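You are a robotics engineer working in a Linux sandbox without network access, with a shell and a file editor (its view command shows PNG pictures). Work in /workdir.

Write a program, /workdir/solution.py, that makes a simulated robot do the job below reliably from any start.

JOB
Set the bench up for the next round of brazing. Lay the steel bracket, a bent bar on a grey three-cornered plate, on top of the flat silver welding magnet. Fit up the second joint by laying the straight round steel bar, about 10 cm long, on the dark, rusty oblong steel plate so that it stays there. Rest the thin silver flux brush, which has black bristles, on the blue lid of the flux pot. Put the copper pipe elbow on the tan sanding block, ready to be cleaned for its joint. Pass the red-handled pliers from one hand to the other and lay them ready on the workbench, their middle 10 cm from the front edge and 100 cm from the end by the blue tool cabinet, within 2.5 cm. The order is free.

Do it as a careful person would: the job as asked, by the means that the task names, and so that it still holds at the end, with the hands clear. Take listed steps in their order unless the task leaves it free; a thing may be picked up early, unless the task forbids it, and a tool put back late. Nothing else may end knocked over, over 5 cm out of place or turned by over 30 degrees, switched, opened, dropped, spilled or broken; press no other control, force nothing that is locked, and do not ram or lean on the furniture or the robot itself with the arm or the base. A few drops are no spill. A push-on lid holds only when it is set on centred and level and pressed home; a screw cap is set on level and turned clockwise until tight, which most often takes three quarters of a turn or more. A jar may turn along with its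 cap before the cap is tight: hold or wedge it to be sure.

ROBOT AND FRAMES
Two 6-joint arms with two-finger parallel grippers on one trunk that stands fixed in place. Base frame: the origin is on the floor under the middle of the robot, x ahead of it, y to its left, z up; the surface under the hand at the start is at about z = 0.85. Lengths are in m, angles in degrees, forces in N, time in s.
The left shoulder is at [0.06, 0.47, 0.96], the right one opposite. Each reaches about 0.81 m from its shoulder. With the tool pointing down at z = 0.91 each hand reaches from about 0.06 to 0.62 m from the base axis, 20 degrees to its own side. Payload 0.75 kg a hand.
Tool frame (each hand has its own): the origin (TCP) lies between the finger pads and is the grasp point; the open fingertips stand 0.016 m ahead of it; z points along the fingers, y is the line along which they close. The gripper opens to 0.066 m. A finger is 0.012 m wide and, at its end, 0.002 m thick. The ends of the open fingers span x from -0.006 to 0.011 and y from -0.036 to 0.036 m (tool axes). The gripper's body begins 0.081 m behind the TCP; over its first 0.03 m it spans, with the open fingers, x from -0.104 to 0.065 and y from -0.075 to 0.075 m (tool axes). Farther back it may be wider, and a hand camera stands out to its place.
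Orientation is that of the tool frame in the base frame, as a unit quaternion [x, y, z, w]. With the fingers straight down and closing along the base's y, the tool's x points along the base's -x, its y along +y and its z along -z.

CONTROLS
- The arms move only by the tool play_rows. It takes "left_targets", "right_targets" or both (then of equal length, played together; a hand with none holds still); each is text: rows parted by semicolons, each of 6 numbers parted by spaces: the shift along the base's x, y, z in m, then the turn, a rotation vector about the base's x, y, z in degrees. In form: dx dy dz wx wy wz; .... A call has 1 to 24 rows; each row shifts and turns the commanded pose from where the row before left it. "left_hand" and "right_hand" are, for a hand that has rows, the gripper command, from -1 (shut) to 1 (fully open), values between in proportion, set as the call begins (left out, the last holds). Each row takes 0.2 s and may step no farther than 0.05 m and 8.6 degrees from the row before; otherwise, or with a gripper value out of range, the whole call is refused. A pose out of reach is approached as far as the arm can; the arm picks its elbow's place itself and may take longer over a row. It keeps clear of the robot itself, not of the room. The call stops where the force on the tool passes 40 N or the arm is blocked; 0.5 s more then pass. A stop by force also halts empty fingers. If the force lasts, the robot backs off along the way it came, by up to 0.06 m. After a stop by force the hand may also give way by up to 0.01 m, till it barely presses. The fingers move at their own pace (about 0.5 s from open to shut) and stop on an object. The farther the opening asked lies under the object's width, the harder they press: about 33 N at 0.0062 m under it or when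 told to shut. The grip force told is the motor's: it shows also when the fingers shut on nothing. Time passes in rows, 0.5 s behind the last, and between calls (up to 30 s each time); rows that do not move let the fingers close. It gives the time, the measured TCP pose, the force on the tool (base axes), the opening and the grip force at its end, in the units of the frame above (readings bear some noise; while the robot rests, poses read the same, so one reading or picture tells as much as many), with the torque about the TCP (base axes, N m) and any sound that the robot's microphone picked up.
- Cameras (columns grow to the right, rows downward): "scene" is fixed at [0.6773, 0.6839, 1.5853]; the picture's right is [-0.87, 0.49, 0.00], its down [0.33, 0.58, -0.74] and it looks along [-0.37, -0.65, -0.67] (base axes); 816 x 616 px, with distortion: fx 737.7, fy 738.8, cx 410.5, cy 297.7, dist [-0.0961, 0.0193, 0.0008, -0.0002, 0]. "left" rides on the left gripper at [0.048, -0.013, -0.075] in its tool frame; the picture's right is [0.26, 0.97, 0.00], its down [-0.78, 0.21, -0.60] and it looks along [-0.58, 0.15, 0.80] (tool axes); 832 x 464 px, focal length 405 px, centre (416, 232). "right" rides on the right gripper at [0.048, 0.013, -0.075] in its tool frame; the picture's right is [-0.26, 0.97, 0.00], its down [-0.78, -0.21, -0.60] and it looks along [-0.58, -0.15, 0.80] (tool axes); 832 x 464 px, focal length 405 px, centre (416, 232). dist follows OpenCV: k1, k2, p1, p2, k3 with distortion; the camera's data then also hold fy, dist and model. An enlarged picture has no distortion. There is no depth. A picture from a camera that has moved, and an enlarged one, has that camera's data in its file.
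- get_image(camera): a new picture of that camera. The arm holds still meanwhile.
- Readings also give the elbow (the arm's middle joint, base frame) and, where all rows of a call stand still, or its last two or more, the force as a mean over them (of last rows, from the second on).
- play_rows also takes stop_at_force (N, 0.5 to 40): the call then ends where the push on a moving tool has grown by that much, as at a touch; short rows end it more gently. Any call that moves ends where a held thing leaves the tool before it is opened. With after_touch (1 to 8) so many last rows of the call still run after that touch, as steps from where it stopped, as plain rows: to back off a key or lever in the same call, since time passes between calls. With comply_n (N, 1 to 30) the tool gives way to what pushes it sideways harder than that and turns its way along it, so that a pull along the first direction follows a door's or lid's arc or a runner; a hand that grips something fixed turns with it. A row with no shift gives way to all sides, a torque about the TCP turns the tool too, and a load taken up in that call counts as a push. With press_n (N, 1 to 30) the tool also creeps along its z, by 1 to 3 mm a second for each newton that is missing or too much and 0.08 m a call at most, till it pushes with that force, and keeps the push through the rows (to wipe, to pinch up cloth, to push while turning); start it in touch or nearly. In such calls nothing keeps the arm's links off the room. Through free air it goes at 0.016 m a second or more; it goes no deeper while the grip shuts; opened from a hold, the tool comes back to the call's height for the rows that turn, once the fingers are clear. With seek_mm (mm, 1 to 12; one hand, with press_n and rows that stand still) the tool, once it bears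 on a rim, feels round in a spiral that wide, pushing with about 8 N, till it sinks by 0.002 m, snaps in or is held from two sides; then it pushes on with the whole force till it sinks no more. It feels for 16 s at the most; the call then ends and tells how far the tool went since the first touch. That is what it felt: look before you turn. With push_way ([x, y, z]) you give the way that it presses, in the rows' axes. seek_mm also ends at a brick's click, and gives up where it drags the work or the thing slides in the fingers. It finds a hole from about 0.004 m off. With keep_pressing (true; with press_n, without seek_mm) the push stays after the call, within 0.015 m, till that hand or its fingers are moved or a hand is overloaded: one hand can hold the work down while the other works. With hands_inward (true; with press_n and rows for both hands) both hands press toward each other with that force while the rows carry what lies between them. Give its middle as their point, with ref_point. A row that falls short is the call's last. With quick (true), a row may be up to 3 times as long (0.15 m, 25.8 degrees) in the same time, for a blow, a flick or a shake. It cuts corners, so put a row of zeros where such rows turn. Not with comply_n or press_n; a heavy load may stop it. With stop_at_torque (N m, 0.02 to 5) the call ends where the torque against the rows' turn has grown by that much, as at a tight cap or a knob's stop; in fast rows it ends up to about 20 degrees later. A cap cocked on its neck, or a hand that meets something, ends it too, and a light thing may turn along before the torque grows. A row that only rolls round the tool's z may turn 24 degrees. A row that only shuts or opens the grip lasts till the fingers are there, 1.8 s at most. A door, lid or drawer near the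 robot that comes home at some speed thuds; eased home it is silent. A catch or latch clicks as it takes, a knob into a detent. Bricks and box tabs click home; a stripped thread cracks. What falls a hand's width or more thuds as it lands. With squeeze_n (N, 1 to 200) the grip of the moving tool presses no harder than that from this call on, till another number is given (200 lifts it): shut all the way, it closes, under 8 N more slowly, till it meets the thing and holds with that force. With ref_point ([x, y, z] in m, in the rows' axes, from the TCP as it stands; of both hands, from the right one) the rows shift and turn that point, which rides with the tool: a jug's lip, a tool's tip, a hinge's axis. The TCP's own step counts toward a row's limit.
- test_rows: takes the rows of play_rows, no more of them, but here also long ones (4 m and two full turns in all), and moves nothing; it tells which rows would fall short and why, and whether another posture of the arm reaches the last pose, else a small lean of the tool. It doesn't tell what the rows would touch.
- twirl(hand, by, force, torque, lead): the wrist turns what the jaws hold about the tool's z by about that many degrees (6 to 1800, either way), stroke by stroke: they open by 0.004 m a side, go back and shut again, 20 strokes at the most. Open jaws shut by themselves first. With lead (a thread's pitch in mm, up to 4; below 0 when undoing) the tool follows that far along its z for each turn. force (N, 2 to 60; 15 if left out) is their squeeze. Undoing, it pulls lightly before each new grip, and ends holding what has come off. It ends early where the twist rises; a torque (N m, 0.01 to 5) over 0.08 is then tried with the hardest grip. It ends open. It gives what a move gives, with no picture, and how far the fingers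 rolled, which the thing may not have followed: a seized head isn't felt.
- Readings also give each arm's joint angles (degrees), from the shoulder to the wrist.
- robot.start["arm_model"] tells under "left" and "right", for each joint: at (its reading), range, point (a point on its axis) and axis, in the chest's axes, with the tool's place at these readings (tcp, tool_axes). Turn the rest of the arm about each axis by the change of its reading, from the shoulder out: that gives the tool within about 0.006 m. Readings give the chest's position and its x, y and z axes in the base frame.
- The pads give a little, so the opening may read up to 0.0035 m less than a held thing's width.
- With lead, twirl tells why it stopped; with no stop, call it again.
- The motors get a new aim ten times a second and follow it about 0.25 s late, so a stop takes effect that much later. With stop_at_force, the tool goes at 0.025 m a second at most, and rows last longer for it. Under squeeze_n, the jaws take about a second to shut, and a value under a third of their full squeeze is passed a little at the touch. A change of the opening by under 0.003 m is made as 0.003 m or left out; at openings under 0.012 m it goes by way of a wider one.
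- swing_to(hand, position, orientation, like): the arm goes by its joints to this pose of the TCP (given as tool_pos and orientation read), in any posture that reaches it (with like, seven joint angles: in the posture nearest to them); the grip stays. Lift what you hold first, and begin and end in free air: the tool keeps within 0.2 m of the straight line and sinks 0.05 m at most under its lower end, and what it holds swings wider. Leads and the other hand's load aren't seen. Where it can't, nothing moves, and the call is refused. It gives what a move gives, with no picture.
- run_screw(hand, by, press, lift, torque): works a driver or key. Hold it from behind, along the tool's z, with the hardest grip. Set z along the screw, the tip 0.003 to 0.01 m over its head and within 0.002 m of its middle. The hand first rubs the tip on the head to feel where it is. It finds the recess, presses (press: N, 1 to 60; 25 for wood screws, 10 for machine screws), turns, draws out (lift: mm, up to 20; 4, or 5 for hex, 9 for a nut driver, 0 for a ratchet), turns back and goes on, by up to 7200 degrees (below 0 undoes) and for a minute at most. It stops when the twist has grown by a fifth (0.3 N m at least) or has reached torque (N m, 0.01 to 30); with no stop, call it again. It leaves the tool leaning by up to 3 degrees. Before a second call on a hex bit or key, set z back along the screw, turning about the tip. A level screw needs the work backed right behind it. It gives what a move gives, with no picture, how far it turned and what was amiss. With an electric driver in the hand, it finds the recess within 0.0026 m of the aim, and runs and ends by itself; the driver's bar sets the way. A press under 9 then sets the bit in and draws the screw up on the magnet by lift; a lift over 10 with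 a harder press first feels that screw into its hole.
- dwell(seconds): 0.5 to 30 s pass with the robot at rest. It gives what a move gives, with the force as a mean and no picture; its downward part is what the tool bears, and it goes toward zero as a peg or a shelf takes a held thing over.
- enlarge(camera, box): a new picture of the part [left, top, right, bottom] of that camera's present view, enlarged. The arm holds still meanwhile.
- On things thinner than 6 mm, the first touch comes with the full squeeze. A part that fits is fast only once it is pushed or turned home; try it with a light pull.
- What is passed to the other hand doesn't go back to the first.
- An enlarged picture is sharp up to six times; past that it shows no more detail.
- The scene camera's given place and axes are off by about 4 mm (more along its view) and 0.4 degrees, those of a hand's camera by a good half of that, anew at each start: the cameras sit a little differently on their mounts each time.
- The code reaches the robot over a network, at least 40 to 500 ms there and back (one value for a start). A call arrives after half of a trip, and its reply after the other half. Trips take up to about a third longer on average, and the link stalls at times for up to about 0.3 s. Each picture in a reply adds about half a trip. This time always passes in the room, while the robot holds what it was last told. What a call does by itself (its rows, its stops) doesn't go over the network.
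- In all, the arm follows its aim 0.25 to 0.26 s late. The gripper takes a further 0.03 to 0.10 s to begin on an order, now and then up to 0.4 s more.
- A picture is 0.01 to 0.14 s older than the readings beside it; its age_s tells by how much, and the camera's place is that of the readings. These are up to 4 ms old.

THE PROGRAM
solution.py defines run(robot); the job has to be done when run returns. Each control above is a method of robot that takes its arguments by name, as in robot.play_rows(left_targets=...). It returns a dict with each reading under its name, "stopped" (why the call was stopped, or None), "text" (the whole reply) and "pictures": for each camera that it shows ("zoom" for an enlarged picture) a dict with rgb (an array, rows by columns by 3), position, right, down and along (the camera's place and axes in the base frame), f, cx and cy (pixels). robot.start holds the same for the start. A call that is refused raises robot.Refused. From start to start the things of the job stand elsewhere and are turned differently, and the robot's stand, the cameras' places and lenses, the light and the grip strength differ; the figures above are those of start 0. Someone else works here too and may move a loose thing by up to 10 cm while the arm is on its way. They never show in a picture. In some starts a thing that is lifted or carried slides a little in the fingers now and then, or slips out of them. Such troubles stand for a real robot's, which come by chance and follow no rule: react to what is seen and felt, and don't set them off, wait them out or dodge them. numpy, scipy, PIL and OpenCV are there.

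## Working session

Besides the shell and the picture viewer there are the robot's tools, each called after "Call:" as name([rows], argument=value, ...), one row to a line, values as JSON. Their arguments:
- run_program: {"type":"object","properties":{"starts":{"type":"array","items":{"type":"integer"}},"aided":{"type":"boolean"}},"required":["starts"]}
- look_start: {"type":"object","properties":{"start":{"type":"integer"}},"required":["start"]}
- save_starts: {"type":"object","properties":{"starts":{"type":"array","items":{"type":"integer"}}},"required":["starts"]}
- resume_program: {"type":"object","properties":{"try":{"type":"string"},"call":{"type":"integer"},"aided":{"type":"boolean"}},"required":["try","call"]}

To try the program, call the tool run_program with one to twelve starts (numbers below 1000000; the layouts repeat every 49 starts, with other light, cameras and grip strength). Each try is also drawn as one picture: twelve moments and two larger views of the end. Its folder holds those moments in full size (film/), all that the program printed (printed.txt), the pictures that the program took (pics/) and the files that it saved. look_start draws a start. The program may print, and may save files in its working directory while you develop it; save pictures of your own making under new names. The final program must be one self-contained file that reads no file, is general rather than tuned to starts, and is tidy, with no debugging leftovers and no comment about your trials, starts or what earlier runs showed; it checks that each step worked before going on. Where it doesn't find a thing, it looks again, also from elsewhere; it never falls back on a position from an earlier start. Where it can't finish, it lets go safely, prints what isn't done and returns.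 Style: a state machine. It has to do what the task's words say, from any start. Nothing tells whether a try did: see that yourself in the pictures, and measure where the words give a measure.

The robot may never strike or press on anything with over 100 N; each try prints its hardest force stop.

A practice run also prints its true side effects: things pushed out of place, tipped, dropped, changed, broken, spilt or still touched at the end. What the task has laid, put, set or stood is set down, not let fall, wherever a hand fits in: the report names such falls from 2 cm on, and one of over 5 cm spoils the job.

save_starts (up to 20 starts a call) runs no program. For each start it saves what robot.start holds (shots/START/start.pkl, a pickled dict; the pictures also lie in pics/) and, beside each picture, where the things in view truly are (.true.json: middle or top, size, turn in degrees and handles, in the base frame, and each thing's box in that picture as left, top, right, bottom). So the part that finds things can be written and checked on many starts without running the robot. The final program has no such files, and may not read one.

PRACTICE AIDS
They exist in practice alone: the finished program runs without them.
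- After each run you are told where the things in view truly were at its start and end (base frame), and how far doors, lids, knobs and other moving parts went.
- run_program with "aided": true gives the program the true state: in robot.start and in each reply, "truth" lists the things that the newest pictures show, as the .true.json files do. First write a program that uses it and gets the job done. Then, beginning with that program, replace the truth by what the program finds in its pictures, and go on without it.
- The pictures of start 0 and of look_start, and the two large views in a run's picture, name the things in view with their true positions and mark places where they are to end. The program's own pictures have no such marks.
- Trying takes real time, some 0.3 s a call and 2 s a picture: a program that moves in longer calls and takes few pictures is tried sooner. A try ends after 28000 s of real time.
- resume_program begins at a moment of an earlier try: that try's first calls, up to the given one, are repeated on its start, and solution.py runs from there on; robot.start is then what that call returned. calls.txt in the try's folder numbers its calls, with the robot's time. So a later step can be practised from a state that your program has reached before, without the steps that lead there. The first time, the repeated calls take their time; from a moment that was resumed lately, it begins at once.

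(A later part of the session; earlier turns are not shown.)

```bash
cd /workdir && cat src/p4_job.py
```

```text
# ---------------------------------------------------------------------------------------------
# Looking.

class Eyes:
    """Takes pictures, gives them their poses on the map and finds the things in them."""

    CLEAR = 0.5     # the least clearness of a thing that counts as seen

    def __init__(self, robot, arms, calibration, things):
        self.robot, self.arms, self.calibration, self.things = robot, arms, calibration, things
        self.wide = View.of(robot.start["pictures"]["scene"], 0.6)
        self.top = self.grain = None

    def scene(self, box=None):
        """The fixed camera's view, or an enlarged part of it, without the arms."""
        if box is None:
            view = View.of(self.robot.get_image(camera="scene")["pictures"]["scene"], 0.6)
        else:
            view = View.of(self.robot.enlarge(camera="scene", box=[int(side) for side in box])["pictures"]["zoom"], 1.0)
        view = view.without([solid for arm in self.arms for solid in arm.solids()], round(view.lens[0] / 100))
        if self.top:
            view.match_exposure(self.top)
        return view

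    def close_up(self, point):
        """A list with the fixed camera's enlarged view of a point, if it has one."""
        size, centre = np.array(self.wide.seen.shape[::-1]), self.wide.project(point)
        if (centre < 0).any() or (centre > size).any():
            return []
        corner = np.clip(centre - size / 6, 0, size * 2 / 3)
        return [self.scene(np.r_[corner, corner + size / 3])]

    def from_above(self, area):
        """The bench as seen from above, put together from enlarged views within an area."""
        top = self.scene().from_above(MAP_AREA, MM)
        spots = np.array([(x, y, BENCH_Z) for x in np.linspace(*area[:2], 20) for y in np.linspace(*area[2:], 30)])
        size, pixels = np.array(self.wide.seen.shape[::-1]) // 3, self.wide.project(spots)
        for corner in np.array(list(itertools.product(range(3), repeat=2))) * size:
            if ((pixels > corner) & (pixels < corner + size)).all(1).sum() > 5:
                tile = self.scene(np.r_[corner, corner + size])
                tile.match_exposure(top)
                top.paste(tile)
        return top

    def hand(self, arm):
        """A hand camera's view. Matching it to the map also teaches the calibration."""
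        view = View.of(self.robot.get_image(camera=arm.side)["pictures"][arm.side], 1.0)
        given, posture = view.pose, arm.posture
        view = view.at(arm.pose @ np.linalg.inv(posture.pose) @ given).without(arm.solids(True), 10)
        view = view.at(nudged(given, self.calibration.error(arm, posture, True), posture.pose[:3, 3]))
        view = view.without([solid for other in self.arms if other is not arm for solid in other.solids()], 8)
        fix = self.grain.register(self.others_out(view, (), 4), arm.pose[:3, 3], self.calibration.doubt(arm, posture))
        if fix and self.calibration.learn(arm, given, fix):
            view = view.at(fix.view.pose)
        view.match_exposure(self.top)
        return view

    def others_out(self, view, kept, margin=1):
        return view.without([solid for shape, pose in self.things.items() if shape not in kept
                             for solid in shape.solids(pose)], margin)

    def seen(self, sighting):
        return sighting is not None and sighting.clearness > self.CLEAR and sighting.share > 0.3

    def find(self, shape, views, area=WORK_AREA):
        """Looks for a thing on the bench and on its support, and notes where it is."""
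        sightings, support = [], SUPPORTS.get(shape)
        if shape in self.things:
            sightings.append(self.look_again(shape, views))
        sightings.append(shape.search([self.others_out(view, (shape,)) for view in views], area))
        if support in self.things:
            under = self.things[support]
            sightings.append(shape.search([self.others_out(view, (shape, support)) for view in views],
                                          around(under[:3, 3], support.radius), under[2, 3] + support.top, 3))
            if sightings[-1] and support.beside(under, sightings[-1].pose[None, :3, 3])[0] > 5 * MM:
                sightings.pop()
        sightings = [sighting for sighting in sightings if self.seen(sighting)]
        if sightings:
            self.things[shape] = max(sightings, key=lambda sighting: sighting.merit).pose
        return bool(sightings)

    def look_again(self, shape, views):
        """How a thing shows about where it is known to be."""
        pose = self.things[shape]
        kept = (shape, SUPPORTS.get(shape)) if pose[2, 3] > BENCH_Z + MM else (shape,)
        return shape.fit([self.others_out(view, kept) for view in views], pose, 6 * MM)

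    def follow(self, shape, views, thorough):
        """Brings a thing's pose up to date, unless it is hidden. Gives how far it has moved."""
        known, sighting = self.things[shape], self.look_again(shape, views)
        if self.seen(sighting) and not thorough:
            self.things[shape] = sighting.pose
        elif sighting.share > 0.3 and not self.find(shape, views, around(known[:3, 3], 0.15)):
            del self.things[shape]
            raise Mishap(f"the {shape.name} is not where it was")
        turn = wrap(yaw_of(self.things[shape]) - yaw_of(known), shape.period)
        self.things[shape] = lying(*self.things[shape][:3, 3], yaw_of(known) + turn)
        return np.linalg.norm(self.things[shape][:3, 3] - known[:3, 3]) + abs(np.radians(turn)) * shape.radius


# ---------------------------------------------------------------------------------------------
# The job. Each state does one step and gives the state that follows.

class Job:
    TRIES = 12              # for each thing
    MISHAPS = 30            # in all

    def __init__(self, robot):
        self.robot = robot
        self.calibration = Calibration(np.array(robot.start["pictures"]["scene"]["position"]))
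        readings = dict(robot.start)
        self.arms = [Arm(robot, side, readings, self.calibration) for side in ("left", "right")]
        self.planner = Planner(self.arms)
        self.things = self.planner.things
        self.eyes = Eyes(robot, self.arms, self.calibration, self.things)
        self.plan = None
        self.load = None        # the grasp by which a thing is held
        self.refuge = None      # a pose in which that thing can be put back
        self.keeper = None      # the arm to which the pliers have been passed
        self.parked = set()
        self.tries = dict.fromkeys(SUPPORTS, 0)
        self.searches = self.mishaps = 0

    def run(self):
        state = self.map_bench
        while state:
            try:
                state = state()
            except (Mishap, self.robot.Refused) as mishap:
                print(f"{state.__name__}: {mishap}")
                self.mishaps += 1
                state = self.recover if self.mishaps < self.MISHAPS else self.finish

    # Moves that the states share.

    def travel(self, arm, goal):
        load = self.load if self.load and self.load.arm is arm else None
        self.parked.discard(arm)
        if arm.pose[2, 3] > CRUISE + 0.04:
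            arm.anchor()
        for corner in self.planner.route(arm, goal, load):
            arm.move(corner, Arm.CAREFUL if load else Arm.BRISK, 8 * MM)
        if load and not self.holds(load):
            raise Mishap(f"the {load.shape.name} has slipped")

    def park(self, *arms):
        for arm in arms:
            if arm not in self.parked:
                side = np.sign(arm.shoulder[1])
                self.travel(arm, frame(arm.shoulder + (0.06, -0.21 * side, 0.09), tool_axes(-65 * side, 0)))
                self.parked.add(arm)

    def look_at(self, arm, point, like):
        """Takes a hand to where it sees a point well, and gives its view."""
        pose = self.planner.viewpoint(arm, point, like)
        if pose is None:
            raise Mishap(f"the {arm.side} hand has no place to look from")
        self.travel(arm, pose)
        return self.eyes.hand(arm)

    def look_over(self, arm, x, y, yaw):
        self.travel(arm, frame((x, y, BENCH_Z + 0.21), tool_axes(yaw, 0)))
        return self.eyes.hand(arm)

    def let_go(self, place):
        """Opens the hand where the load has touched down, and lifts it clear."""
        grasp = self.load
        grasp.arm.ease_off()
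        self.load, self.things[grasp.shape] = None, place
        grasp.arm.set_opening(grasp.opening + 6 * MM)
        grasp.arm.move(shifted(grasp.arm.pose, 45 * MM * UP), Arm.GENTLE)

    @staticmethod
    def holds(grasp):
        return -5 * MM < grasp.arm.width - grasp.grip.width * MM < 5 * MM

    def miss(self, shape):
        """How far a thing is from lying as it should; up to 0 is good."""
        if shape not in self.things or self.planner.target(shape) is None:
            return np.inf
        middle, support = self.planner.middle(shape), SUPPORTS[shape]
        if support is None:
            return np.linalg.norm(middle - self.planner.goal) - 9 * MM if self.keeper else np.inf
        if middle[2] < BENCH_Z + support.top / 2:
            return np.inf
        return support.beside(self.things[support], middle[None])[0] + 14 * MM

    def plan_for(self, shape):
        if shape is PLIERS and not self.keeper:
            return self.planner.plan_passing(shape)
        arms = [self.keeper] if shape is PLIERS else self.arms
        plans = [self.planner.plan(shape, arms, self.planner.places(shape))]
        if not plans[0] or plans[0].cost > 11:
            plans.append(self.planner.plan_relay(shape, arms))
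        return min(filter(None, plans), key=lambda plan: plan.cost, default=None)

    # The states.

    def map_bench(self):
        """Maps the bench with the fixed camera, and has each hand look over its side."""
        self.park(*self.arms)
        top = self.eyes.top = self.eyes.from_above(MAP_AREA)
        for shape in SEARCH_ORDER:
            self.eyes.find(shape, [top], WORK_AREA if shape not in (BRICK, TORCH) else MAP_AREA)
        bare = self.eyes.others_out(top, (), 3)
        self.eyes.grain = Grain(bare)
        self.planner.front = bare.edge((0.12, 0.36, -0.35, 0.15), 0, -1)
        views = [self.look_over(arm, 0.30, 0.55 * arm.shoulder[1], 0) for arm in self.arms]
        for shape in SEARCH_ORDER:
            if shape in (BRICK, TORCH) or shape not in self.things:
                self.eyes.find(shape, [top] + views, WORK_AREA if shape not in (BRICK, TORCH) else MAP_AREA)
        return self.choose

    def survey(self):
        """With the arms out of the way, checks that everything is where it is thought to be."""
        self.park(*self.arms)
        wide, lost = self.eyes.scene(), []
        for shape in set(SUPPORTS) | set(filter(None, SUPPORTS.values())):
            sighting = self.eyes.look_again(shape, [wide]) if shape in self.things else None
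            if sighting and sighting.share > 0.3 and sighting.clearness < Eyes.CLEAR + 0.05:
                sighting = self.eyes.look_again(shape, self.eyes.close_up(self.planner.middle(shape)) or [wide])
            if not sighting or (sighting.share > 0.3 and not self.eyes.seen(sighting)):
                lost.append(shape)
            elif self.eyes.seen(sighting) and np.linalg.norm((sighting.pose - self.things[shape])[:3, 3]) > 5 * MM:
                self.things[shape] = sighting.pose
        if lost:
            top = self.eyes.from_above(WORK_AREA)
            for shape in lost:
                self.things.pop(shape, None)
            for shape in sorted(lost, key=SEARCH_ORDER.index):
                self.eyes.find(shape, [top])
        return self.choose

    def search(self):
        """Looks for missing things with the hands' cameras, from several places."""
        self.searches += 1
        for y, yaw, arm in itertools.product((0.25, 0.05, 0.40), (0, -50, 40), self.arms):
            missing = [shape for shape in SEARCH_ORDER if shape not in self.things and shape not in (BRICK, TORCH)]
            if missing:
                side = np.sign(arm.shoulder[1])
                self.park(*(other for other in self.arms if other is not arm))
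                view = self.look_over(arm, 0.27 + 0.08 * (self.searches % 2), y * side, yaw * side)
                for shape in missing:
                    self.eyes.find(shape, [view])
        return self.choose

    def choose(self):
        """Takes the first open task that has a good plan, else the one with the best."""
        plans, missing = [], False
        for shape, support in SUPPORTS.items():
            if self.miss(shape) <= 0 or self.tries[shape] >= self.TRIES:
                continue
            if shape not in self.things or (support and support not in self.things):
                missing = True
                if not self.searches:
                    return self.search
            elif self.planner.target(shape) is None:
                return self.measure_bench
            else:
                plans += filter(None, [self.plan_for(shape)])
                if plans and plans[-1].cost < 11:
                    break
        if not plans:
            return self.search if missing and self.searches < 3 else self.finish
        self.plan = min(plans, key=lambda plan: plan.cost)
        self.tries[self.plan.grasp.shape] += 1
        return self.approach

    def measure_bench(self):
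        """Finds the end of the bench with the left hand, and from it the place for the pliers."""
        self.tries[PLIERS] += 1
        left, front = self.arms[0], self.planner.front
        self.park(self.arms[1])
        for y, yaw in ((0.02, -55), (0.22, -25), (0.36, 20)):
            self.look_over(left, front + 0.08, y, yaw)
        for y in np.arange(0.55, 0.90, 0.10):
            view = self.look_over(left, front + 0.05, y, 75)
            on_map, in_room = (nudged(left.reading, self.calibration.error(left, left.posture, True, mapped))
                               for mapped in (True, False))
            view = view.at(in_room @ np.linalg.inv(on_map) @ view.pose)
            end = view.edge((front + 0.01, front + 0.16, y - 0.08, y + 0.15), 1, 1)
            if end and not view.edge((front - 0.04, front + 0.04, end + 0.01, end + 0.13), 0, -1):
                break
        else:
            raise Mishap("the end of the bench was not found")
        y = self.calibration.on_map(np.array([front + FROM_FRONT, end - FROM_END, BENCH_Z]))[1]
        front = self.eyes.top.edge((front - 0.06, front + 0.06, y - 0.15, y + 0.15), 0, -1) or front
        self.planner.goal = np.array([front + FROM_FRONT, y, BENCH_Z])
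        return self.choose

    def approach(self):
        """Looks at the thing from above; the plan stands only if it has stayed where it was."""
        grasp = self.plan.grasp
        self.park(*(arm for arm in self.arms if arm is not grasp.arm))
        grasp.arm.set_opening(WIDEST)
        view = self.look_at(grasp.arm, self.planner.middle(grasp.shape), self.things[grasp.shape] @ grasp.hold)
        return self.pick if self.eyes.follow(grasp.shape, [view], True) < 10 * MM else self.choose

    def pick(self):
        grasp = self.plan.grasp
        arm, shape = grasp.arm, grasp.shape
        arm.set_opening(grasp.opening)
        self.travel(arm, shifted(self.things[shape] @ grasp.hold, HOVER * UP))
        if self.eyes.follow(shape, [self.eyes.hand(arm)], False) > 12 * MM:
            return self.choose
        arm.touch_down(self.things[shape] @ grasp.hold)
        arm.set_opening(0)
        if not self.holds(grasp):
            raise Mishap(f"the fingers closed to {arm.width / MM:.0f} mm, not on the {shape.name}")
        self.load, self.refuge = grasp, self.things.pop(shape)
        arm.move(shifted(arm.pose, HOVER * UP), Arm.GENTLE, 10 * MM)
        return self.hand_over if self.plan.taker else self.deliver

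    def hand_over(self):
        giver, taker = self.load, self.plan.taker
        shape = giver.shape
        self.travel(giver.arm, self.plan.meeting @ giver.hold)
        giver.arm.move(self.plan.meeting @ giver.hold, Arm.GENTLE, 3 * MM)
        self.things[shape] = giver.arm.pose @ np.linalg.inv(giver.hold)
        taker.arm.set_opening(WIDEST)
        self.travel(taker.arm, backed(self.things[shape] @ taker.hold, 60 * MM))
        views = [self.eyes.hand(taker.arm), self.eyes.hand(giver.arm)] + self.eyes.close_up(self.planner.middle(shape))
        pose = giver.arm.pose @ np.linalg.inv(giver.hold)
        twists = np.r_[np.c_[pose[:3, :3].T, np.zeros((3, 3))], [np.r_[0, 0, 0, pose[:3, 1] / shape.radius]]]
        sighting = shape.fit(views, pose, 4 * MM, twists)
        if self.eyes.seen(sighting):
            pose = sighting.pose
        taker.arm.move(backed(pose @ taker.hold, 30 * MM), Arm.GENTLE, 3 * MM)
        taker.arm.move(pose @ taker.hold, Arm.GENTLE, 2.5 * MM)
        taker.arm.set_opening(0)
        del self.things[shape]
        if not self.holds(taker):
            raise Mishap(f"the {taker.arm.side} hand has not got the {shape.name}")
        giver.arm.set_opening(WIDEST)
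        self.load, self.keeper, self.refuge = taker, taker.arm, self.plan.place
        giver.arm.move(backed(giver.arm.pose, 60 * MM), Arm.GENTLE, 10 * MM)
        self.park(giver.arm)
        return self.deliver

    def deliver(self):
        """Carries the load over its place, and plans anew if the support has moved."""
        grasp, support = self.load, SUPPORTS[self.load.shape]
        for _ in range(4):
            self.travel(grasp.arm, shifted(self.plan.place @ grasp.hold, HOVER * UP))
            views = [self.eyes.hand(grasp.arm)] + self.eyes.close_up(self.plan.place[:3, 3])
            self.follow_load(views)
            if self.plan.place[2, 3] < BENCH_Z + MM or self.follow_support(support, views):
                return self.set_down
        raise Mishap(f"the {support.name} is not seen in one place")

    def follow_load(self, views):
        """Notes how the load lies in the hand."""
        grasp = self.load
        pose = grasp.arm.pose @ np.linalg.inv(grasp.hold)
        twists = np.r_[np.c_[pose[:3, :3].T, np.zeros((3, 3))], [np.r_[0, 0, 0, grasp.arm.pose[:3, 1] / grasp.shape.radius]]]
        sighting = grasp.shape.fit(views, pose, 4 * MM, twists)

    def follow_support(self, support, views):
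        """Moves the planned place along with the support. Tells whether that has stayed."""
        before = self.planner.middle(support)
        held = self.load.shape.solids(self.load.arm.pose @ np.linalg.inv(self.load.hold))
        if self.eyes.follow(support, [view.without(held, 3) for view in views], True) < 10 * MM:
            self.plan.place = shifted(self.plan.place, self.planner.middle(support) - before)
            return True
        place, _ = self.planner.place_for(self.load, self.plan.place, self.planner.places(self.load.shape))
        if place is None:
            raise Mishap(f"the {support.name} cannot be reached with this grasp")
        self.plan.place = place
        return False

    def set_down(self):
        self.load.arm.touch_down(self.plan.place @ self.load.hold)
        self.let_go(self.plan.place)
        return self.inspect

    def inspect(self):
        """Sees where the thing has come to lie."""
        grasp = self.plan.taker or self.plan.grasp
        middle = self.planner.middle(grasp.shape)
        grasp.arm.set_opening(WIDEST)
        views = [self.look_at(grasp.arm, middle, grasp.arm.pose)]
        self.park(grasp.arm)
        views += self.eyes.close_up(middle)
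        if self.plan.place[2, 3] > BENCH_Z + MM:
            self.eyes.follow(SUPPORTS[grasp.shape], views, False)
        self.eyes.follow(grasp.shape, views, True)
        return self.survey

    def recover(self):
        """Puts back what is still held, and frees the hands."""
        for arm in self.arms:
            if arm not in self.parked and not (self.load and self.load.arm is arm):
                if arm.width < 55 * MM:
                    arm.set_opening(arm.width + 20 * MM)
                arm.move(backed(arm.pose, 45 * MM), Arm.GENTLE)
        if self.load and self.load.arm.width < 2.5 * MM:
            self.load = None
            return self.recover
        if self.load:
            self.things.pop(self.load.shape, None)
            self.park(*(arm for arm in self.arms if arm is not self.load.arm))
            self.travel(self.load.arm, shifted(self.refuge @ self.load.hold, HOVER * UP))
            self.load.arm.touch_down(self.refuge @ self.load.hold)
            self.let_go(self.refuge)
        return self.survey if self.eyes.grain else self.map_bench

    def finish(self):
        try:
            self.park(*self.arms)
        except (Mishap, self.robot.Refused) as mishap:
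            print(f"finish: {mishap}")
        left = [shape.name for shape in SUPPORTS if self.miss(shape) > 0]
        print("Not done: " + ", ".join(left) if left else "The bench is set up.")


def run(robot):
    Job(robot).run()
```

```bash
cd /workdir && sed -n 1,330p src/p1_vision.py
```

```text
"""Sets a brazing bench up with two arms.

The fixed camera gives a map of the bench as seen from above, in which the things are found by
their outlines and colours. The hand cameras are matched to the wood grain of that map, which
tells where the hands truly are. A state machine then surveys, plans, picks, passes, lays down
and checks each thing, and does again what has not worked.
"""
import itertools
from dataclasses import dataclass, field

import cv2
import numpy as np
from scipy.spatial import cKDTree
from scipy.spatial.transform import Rotation

MM = 0.001
BENCH_Z = 0.85
UP = np.array([0.0, 0.0, 1.0])
STAR = np.array([(np.cos(angle), np.sin(angle), 0.0) for angle in np.radians(np.arange(0, 360, 45))])
MAP_AREA = (0.10, 1.00, -0.76, 1.00)        # x from, x to, y from, y to
WORK_AREA = (0.16, 0.82, -0.62, 0.56)


# ---------------------------------------------------------------------------------------------
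# Geometry. A pose is a 4 x 4 matrix; a twist is a shift and a rotation vector in base axes.

def spin(axis, degrees):
    return Rotation.from_euler(axis, degrees, degrees=True).as_matrix()


def frame(position=(0.0, 0.0, 0.0), axes=np.eye(3)):
    pose = np.eye(4)
    pose[:3, :3], pose[:3, 3] = axes, position
    return pose


def lying(x, y, z, yaw):
    return frame((x, y, z), spin("z", yaw))


def yaw_of(pose):
    return np.degrees(np.arctan2(pose[1, 0], pose[0, 0]))


def wrap(degrees, period=360.0):
    return (degrees + period / 2) % period - period / 2


def unit(vectors):
    return vectors / np.maximum(np.linalg.norm(vectors, axis=-1, keepdims=True), 1e-9)


def carry(pose, points):
    return np.asarray(points) @ pose[:3, :3].T + pose[:3, 3]


def shifted(pose, shift):
    return frame(pose[:3, 3] + shift, pose[:3, :3])


def nudged(pose, twist, pivot=None):
    """The pose turned about the pivot (its own origin if none is given) and shifted."""
    pivot = pose[:3, 3] if pivot is None else pivot
    turn = Rotation.from_rotvec(twist[3:]).as_matrix()
    return frame(pivot + turn @ (pose[:3, 3] - pivot) + twist[:3], turn @ pose[:3, :3])


def twist_between(start, end):
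    turn = Rotation.from_matrix(end[:3, :3] @ start[:3, :3].T).as_rotvec()
    return np.r_[end[:3, 3] - start[:3, 3], turn]


def around(point, radius):
    return point[0] - radius, point[0] + radius, point[1] - radius, point[1] + radius


def ramp(value, zero, one):
    return np.clip((value - zero) / (one - zero), 0.0, 1.0)


# ---------------------------------------------------------------------------------------------
# Pictures. A tone is (lightness, redness, yellowness): log colours, less those of the bench.

def colour_match(tone, colour):
    """How well tones fit a named colour, from 0 to 1."""
    light, red, yellow = np.moveaxis(tone, -1, 0)
    warm = red + yellow
    if colour == "steel":
        return ramp(warm, -0.11, -0.22) * ramp(warm, -0.72, -0.60) * ramp(light, -0.95, -0.65)
    if colour == "dull":
        return ramp(warm, -0.12, -0.25) * ramp(warm, -0.76, -0.64) * ramp(light, 0.45, 0.15)
    if colour == "pale":
        return ramp(warm, -0.02, -0.12) * ramp(light, 0.10, 0.28)
    if colour == "black":
        return ramp(light, -0.30, -0.55) * ramp(warm, 0.0, -0.12)
    if colour == "blue":
        return ramp(warm, -0.54, -0.66)
    if colour == "tan":
        return ramp(yellow, 0.07, 0.15) * ramp(red, 0.17, 0.08)
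    if colour == "red":
        return ramp(red, 0.14, 0.28) * ramp(yellow, 0.17, 0.09)
    if colour == "copper":
        return np.maximum(ramp(warm, 0.08, 0.24) * ramp(red, -0.04, 0.08) * ramp(yellow, 0.02, 0.09),
                          0.7 * ramp(light, 0.35, 0.55) * ramp(warm, -0.3, -0.15))
    if colour == "orange":
        return ramp(red, 0.24, 0.38) * ramp(yellow, 0.06, 0.14)
    return (ramp(np.abs(light + 0.05), 0.60, 0.50) * ramp(np.abs(red - 0.02), 0.20, 0.16)
            * ramp(np.abs(yellow - 0.03), 0.13, 0.10))


class View:
    """A picture as tones, with the pixels that show the room and the camera's pose and lens."""

    def __init__(self, tone, seen, pose, lens, distortion=None):
        self.tone, self.seen, self.pose = tone, seen, pose
        self.lens, self.distortion = lens, distortion

    @classmethod
    def of(cls, picture, blur):
        logs = np.log(cv2.GaussianBlur(picture["rgb"].astype(np.float32), (0, 0), blur) + 4)
        tone = np.dstack([logs[..., 1], logs[..., 0] - logs[..., 1], logs[..., 1] - logs[..., 2]])
        few = tone[::3, ::3].reshape(-1, 3)
        wood = ((few > (4.1, 0.09, 0.03)) & (few < (5.5, 0.38, 0.24))).all(1)
        tone -= np.median(few[wood], 0) if wood.mean() > 0.02 else np.float32([4.85, 0.25, 0.11])
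        axes = np.array([picture["right"], picture["down"], picture["along"]]).T
        pose = frame(picture["position"], Rotation.from_matrix(axes).as_matrix())
        lens = picture["f"], picture.get("fy", picture["f"]), picture["cx"], picture["cy"]
        return cls(tone, np.ones(tone.shape[:2], np.float32), pose, lens, picture.get("dist"))

    @property
    def position(self):
        return self.pose[:3, 3]

    def at(self, pose):
        return View(self.tone, self.seen, pose, self.lens, self.distortion)

    def project(self, points):
        local = (points - self.position) @ self.pose[:3, :3]
        depth = np.maximum(local[..., 2], 1e-3)
        x, y = local[..., 0] / depth, local[..., 1] / depth
        if self.distortion is not None:
            k1, k2, p1, p2, k3 = self.distortion
            r2 = np.minimum(x * x + y * y, 1.5)
            gain = 1 + r2 * (k1 + r2 * (k2 + r2 * k3))
            x, y = (x * gain + 2 * p1 * x * y + p2 * (r2 + 2 * x * x),
                    y * gain + 2 * p2 * x * y + p1 * (r2 + 2 * y * y))
        fx, fy, cx, cy = self.lens
        return np.stack([fx * x + cx, fy * y + cy], -1).clip(-9999, 9999)

    def spot(self, pixels, z=BENCH_Z):
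        """Where the rays through these pixels meet a level plane."""
        fx, fy, cx, cy = self.lens
        slopes = (np.asarray(pixels, float) - (cx, cy)) / (fx, fy)
        rays = np.concatenate([slopes, np.ones_like(slopes[..., :1])], -1) @ self.pose[:3, :3].T
        return self.position + rays * (z - self.position[2]) / np.minimum(rays[..., 2:], -0.05)

    def sample(self, points):
        """The tones at a two-dimensional array of points, and whether they are seen."""
        pixels = self.project(points).astype(np.float32) - 0.5
        tone = cv2.remap(self.tone, pixels, None, cv2.INTER_LINEAR)
        return tone, cv2.remap(self.seen, pixels, None, cv2.INTER_LINEAR) > 0.99

    def points(self, z=BENCH_Z):
        rows, columns = np.indices(self.seen.shape) + 0.5
        return self.spot(np.dstack([columns, rows]), z)

    def from_above(self, area, step, z=BENCH_Z):
        """The picture of a camera in the same place that looks straight down; rows run along x."""
        x, y, height = self.position - (area[0], area[2], z)
        size = round((area[1] - area[0]) / step), round((area[3] - area[2]) / step)
        pose = frame(self.position, [[0, 1, 0], [1, 0, 0], [0, 0, -1]])
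        top = View(None, np.zeros(size), pose, (height / step, height / step, y / step, x / step))
        points = top.points(z)
        top.tone, seen = self.sample(points)
        steep = height > 0.3 * np.linalg.norm(points - self.position, axis=-1)
        top.seen = (seen & steep).astype(np.float32)
        return top

    def without(self, solids, margin):
        """The view with the outlines of these convex sets of points struck out."""
        hidden = np.zeros(self.seen.shape, np.uint8)
        for points in solids:
            ahead = (points - self.position) @ self.pose[:3, 2] > 0.004
            if ahead.sum() > 2:
                outline = cv2.convexHull(self.project(points[ahead]).round().astype(np.int32))
                cv2.fillConvexPoly(hidden, outline, 1)
        hidden = cv2.dilate(hidden, np.ones((2 * margin + 1,) * 2, np.uint8))
        return View(self.tone, self.seen * (hidden == 0), self.pose, self.lens, self.distortion)

    def wood(self):
        return (colour_match(self.tone, "wood") > 0.5) & (self.seen > 0)

    def match_exposure(self, other):
        """Shifts the tones so that the bare bench looks as it does in the other view."""
        rows, columns = np.indices(self.seen.shape)[:, ::6, ::6] + 0.5
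        tone, seen = other.sample(self.spot(np.dstack([columns, rows])))
        both = seen & self.wood()[::6, ::6] & (colour_match(tone, "wood") > 0.5)
        if both.sum() > 300:
            self.tone = self.tone + np.median((tone - self.tone[::6, ::6])[both], 0)

    def paste(self, other):
        """Takes over what another picture from the same place shows."""
        tone, seen = other.sample(self.points())
        self.tone[seen], self.seen[seen] = tone[seen], 1.0

    def edge(self, area, axis, outward):
        """Where the wood ends in a long straight line on the way along x (0) or y (1), or None."""
        top = self.from_above(area, MM)
        glow, wood, seen = (np.moveaxis(np.float32(image), axis, 1)[:, ::outward].copy()
                            for image in (top.tone @ (1, 3, 0), top.wood(), top.seen))
        offsets = np.arange(-12, 13)[None]
        within, beyond = (offsets < 0) & (offsets > -5), offsets > 1
        drop = (cv2.filter2D(glow, -1, within / 4) - cv2.dilate(glow, np.uint8(beyond))).clip(0, 2)
        known = cv2.erode(seen, np.uint8(offsets > -5), borderValue=0)
        votes = known * cv2.filter2D(wood, -1, within / 4) * (ramp(drop, 0.05, 0.3) + drop / 20)
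        shares = []
        for slope in np.radians(np.arange(-4, 4.1, 0.5)):
            shear = np.float32([[1, slope, -slope * len(seen) / 2], [0, 1, 0]])
            total, count = (cv2.warpAffine(image, shear, seen.shape[::-1]).sum(0) for image in (votes, known))
            shares.append(total / np.maximum(count, 110))
        shares = np.max(shares, 0)
        return area[2 * axis + (outward < 0)] + outward * shares.argmax() * MM if shares.max() > 0.7 else None


@dataclass
class Fix:
    """A view at its true pose, how much of it agrees with the map, and the pose's covariance."""
    view: View
    area: float
    share: float
    spread: np.ndarray


class Grain:
    """The bench's wood grain, against which a hand camera finds its own pose."""

    STEPS = (2 * MM, 1 * MM)
    CELL = 16 * MM

    def __init__(self, top):
        self.levels = []
        for step in self.STEPS:
            pattern, known = self.pattern(top.from_above(MAP_AREA, step))
            slopes = [cv2.Sobel(pattern, -1, a, b, scale=1 / (8 * step)) for a, b in ((0, 1), (1, 0))]
            self.levels.append((pattern, slopes, known.astype(np.float32)))

    @staticmethod
    def pattern(top):
        """The fine structure of lightness and redness, of even strength, and where it is known."""
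        known = cv2.erode(top.wood().astype(np.uint8), np.ones((3, 3), np.uint8)) > 0
        weight = known.astype(np.float32)[..., None]

        def smooth(image, sigma):
            total = cv2.GaussianBlur(weight, (0, 0), sigma)[..., None]
            return cv2.GaussianBlur(image * weight, (0, 0), sigma) / (total + 1e-3)

        detail = (smooth(top.tone[..., :2], 1.0) - smooth(top.tone[..., :2], 5.5)) * weight
        usual = np.sqrt((detail ** 2).sum((0, 1)) / max(known.sum(), 1))
        strength = np.sqrt(smooth(detail ** 2, 9.0)) + 0.5 * usual + 1e-6
        return np.clip(detail / strength, -2, 2).astype(np.float32), known

    @staticmethod
    def area_seen(view):
        height = view.position[2] - BENCH_Z
        middle = view.spot((view.lens[2], 0.5 * view.lens[3])) - view.position
        middle *= min(1.0, 1.2 * height / np.hypot(*middle[:2]))
        return around(view.position + middle, np.clip(1.1 * height, 0.10, 0.20))

    def slide(self, view):
        """The level shift that fits the view best to the map, and how well it does."""
        step, reach = self.STEPS[0], 18
        area = self.area_seen(view)
        pattern, _ = self.pattern(view.from_above(area, step))
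        origin = np.float32([[1, 0, reach - (area[2] - MAP_AREA[2]) / step],
                             [0, 1, reach - (area[0] - MAP_AREA[0]) / step]])
        size = pattern.shape[1] + 2 * reach, pattern.shape[0] + 2 * reach
        fit = cv2.matchTemplate(cv2.warpAffine(self.levels[0][0], origin, size), pattern, cv2.TM_CCORR)
        row, column = np.unravel_index(fit.argmax(), fit.shape)
        return fit.max() / ((pattern ** 2).sum() + 500), np.array([row - reach, column - reach, 0]) * step

    def refine(self, view, level):
        """Gauss-Newton on the camera's pose."""
        step = self.STEPS[level]
        known_pattern, slopes, known = self.levels[level]
        top = view.from_above(self.area_seen(view), step)
        pattern, shown = self.pattern(top)
        shown &= np.indices(shown.shape).sum(0) % 2 == 0
        thinning = shown.sum() // 15000 + 1
        points, pattern = top.points()[shown][::thinning], pattern[shown][::thinning]
        if len(points) < 300:
            return Fix(view, 0.0, 0.0, None)
        cells = np.unique((points[:, :2] // self.CELL) @ (1000, 1), return_inverse=True)[1]
        sights, pose = (points - view.position) @ view.pose[:3, :3], view.pose
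        for _ in range(12):
            rays = sights @ pose[:3, :3].T
            rays *= (BENCH_Z - pose[2, 3]) / np.minimum(rays[:, 2:], -1e-3)
            pixels = ((pose[:2, 3] + rays[:, :2] - MAP_AREA[::2]) / step - 0.5)[None, :, ::-1]
            there, along_x, along_y, valid = (
                cv2.remap(image, pixels.astype(np.float32), None, cv2.INTER_LINEAR)[0]
                for image in (known_pattern, *slopes, known))
            valid = valid > 0.99
            cross, own, other = (np.bincount(cells, (a * b).sum(1) * valid)
                                 for a, b in ((pattern, there), (pattern, pattern), (there, there)))
            agreement = (cross / np.sqrt(own * other + 25))[cells]
            weight = valid * (0.05 + ramp(agreement, 0.2, 0.6))
            along_z = -(along_x * rays[:, :1] + along_y * rays[:, 1:2]) / rays[:, 2:]
            slope = np.stack([along_x, along_y, along_z], -1)
            jacobian = np.concatenate([slope, np.cross(rays[:, None], slope)], -1).reshape(-1, 6)
            weighted = jacobian.T * np.repeat(weight, 2)
            firmness = weighted @ jacobian + np.diag([1e6] * 3 + [4e4] * 3)
            twist = np.linalg.solve(firmness, weighted @ (pattern - there).ravel())
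            pose = nudged(pose, 1.4 * twist)
            if np.abs(twist[:3]).max() < 0.03 * step:
                break
        good = (valid & (agreement > 0.6)).sum()
        return Fix(view.at(pose), good * 2 * thinning * step ** 2, good / max(valid.sum(), 1),
                   100 * np.linalg.inv(firmness))

    def register(self, view, pivot, doubt):
        """A fix for the view, or None. It may be turned by `doubt` degrees about the pivot."""
        count = int(np.clip(np.ceil(doubt / 2.5), 1, 3))
        tilts = 2.5 * np.arange(-count, count + 1)
        for turns in ([(0, 0, 0)], itertools.product(tilts, tilts, 1.6 * tilts[count - 1:count + 2])):
            guesses = [view.at(nudged(view.pose, np.r_[0, 0, 0, np.radians(turn)], pivot)) for turn in turns]
            fits = [self.slide(guess) for guess in guesses]
            best = int(np.argmax([fit[0] for fit in fits]))
            fix = self.refine(view.at(shifted(guesses[best].pose, fits[best][1])), 0)
            for level in (0, 1, 1):
                fix = self.refine(fix.view, level)
            if fix.area > 30e-4 and fix.share > 0.55:
```

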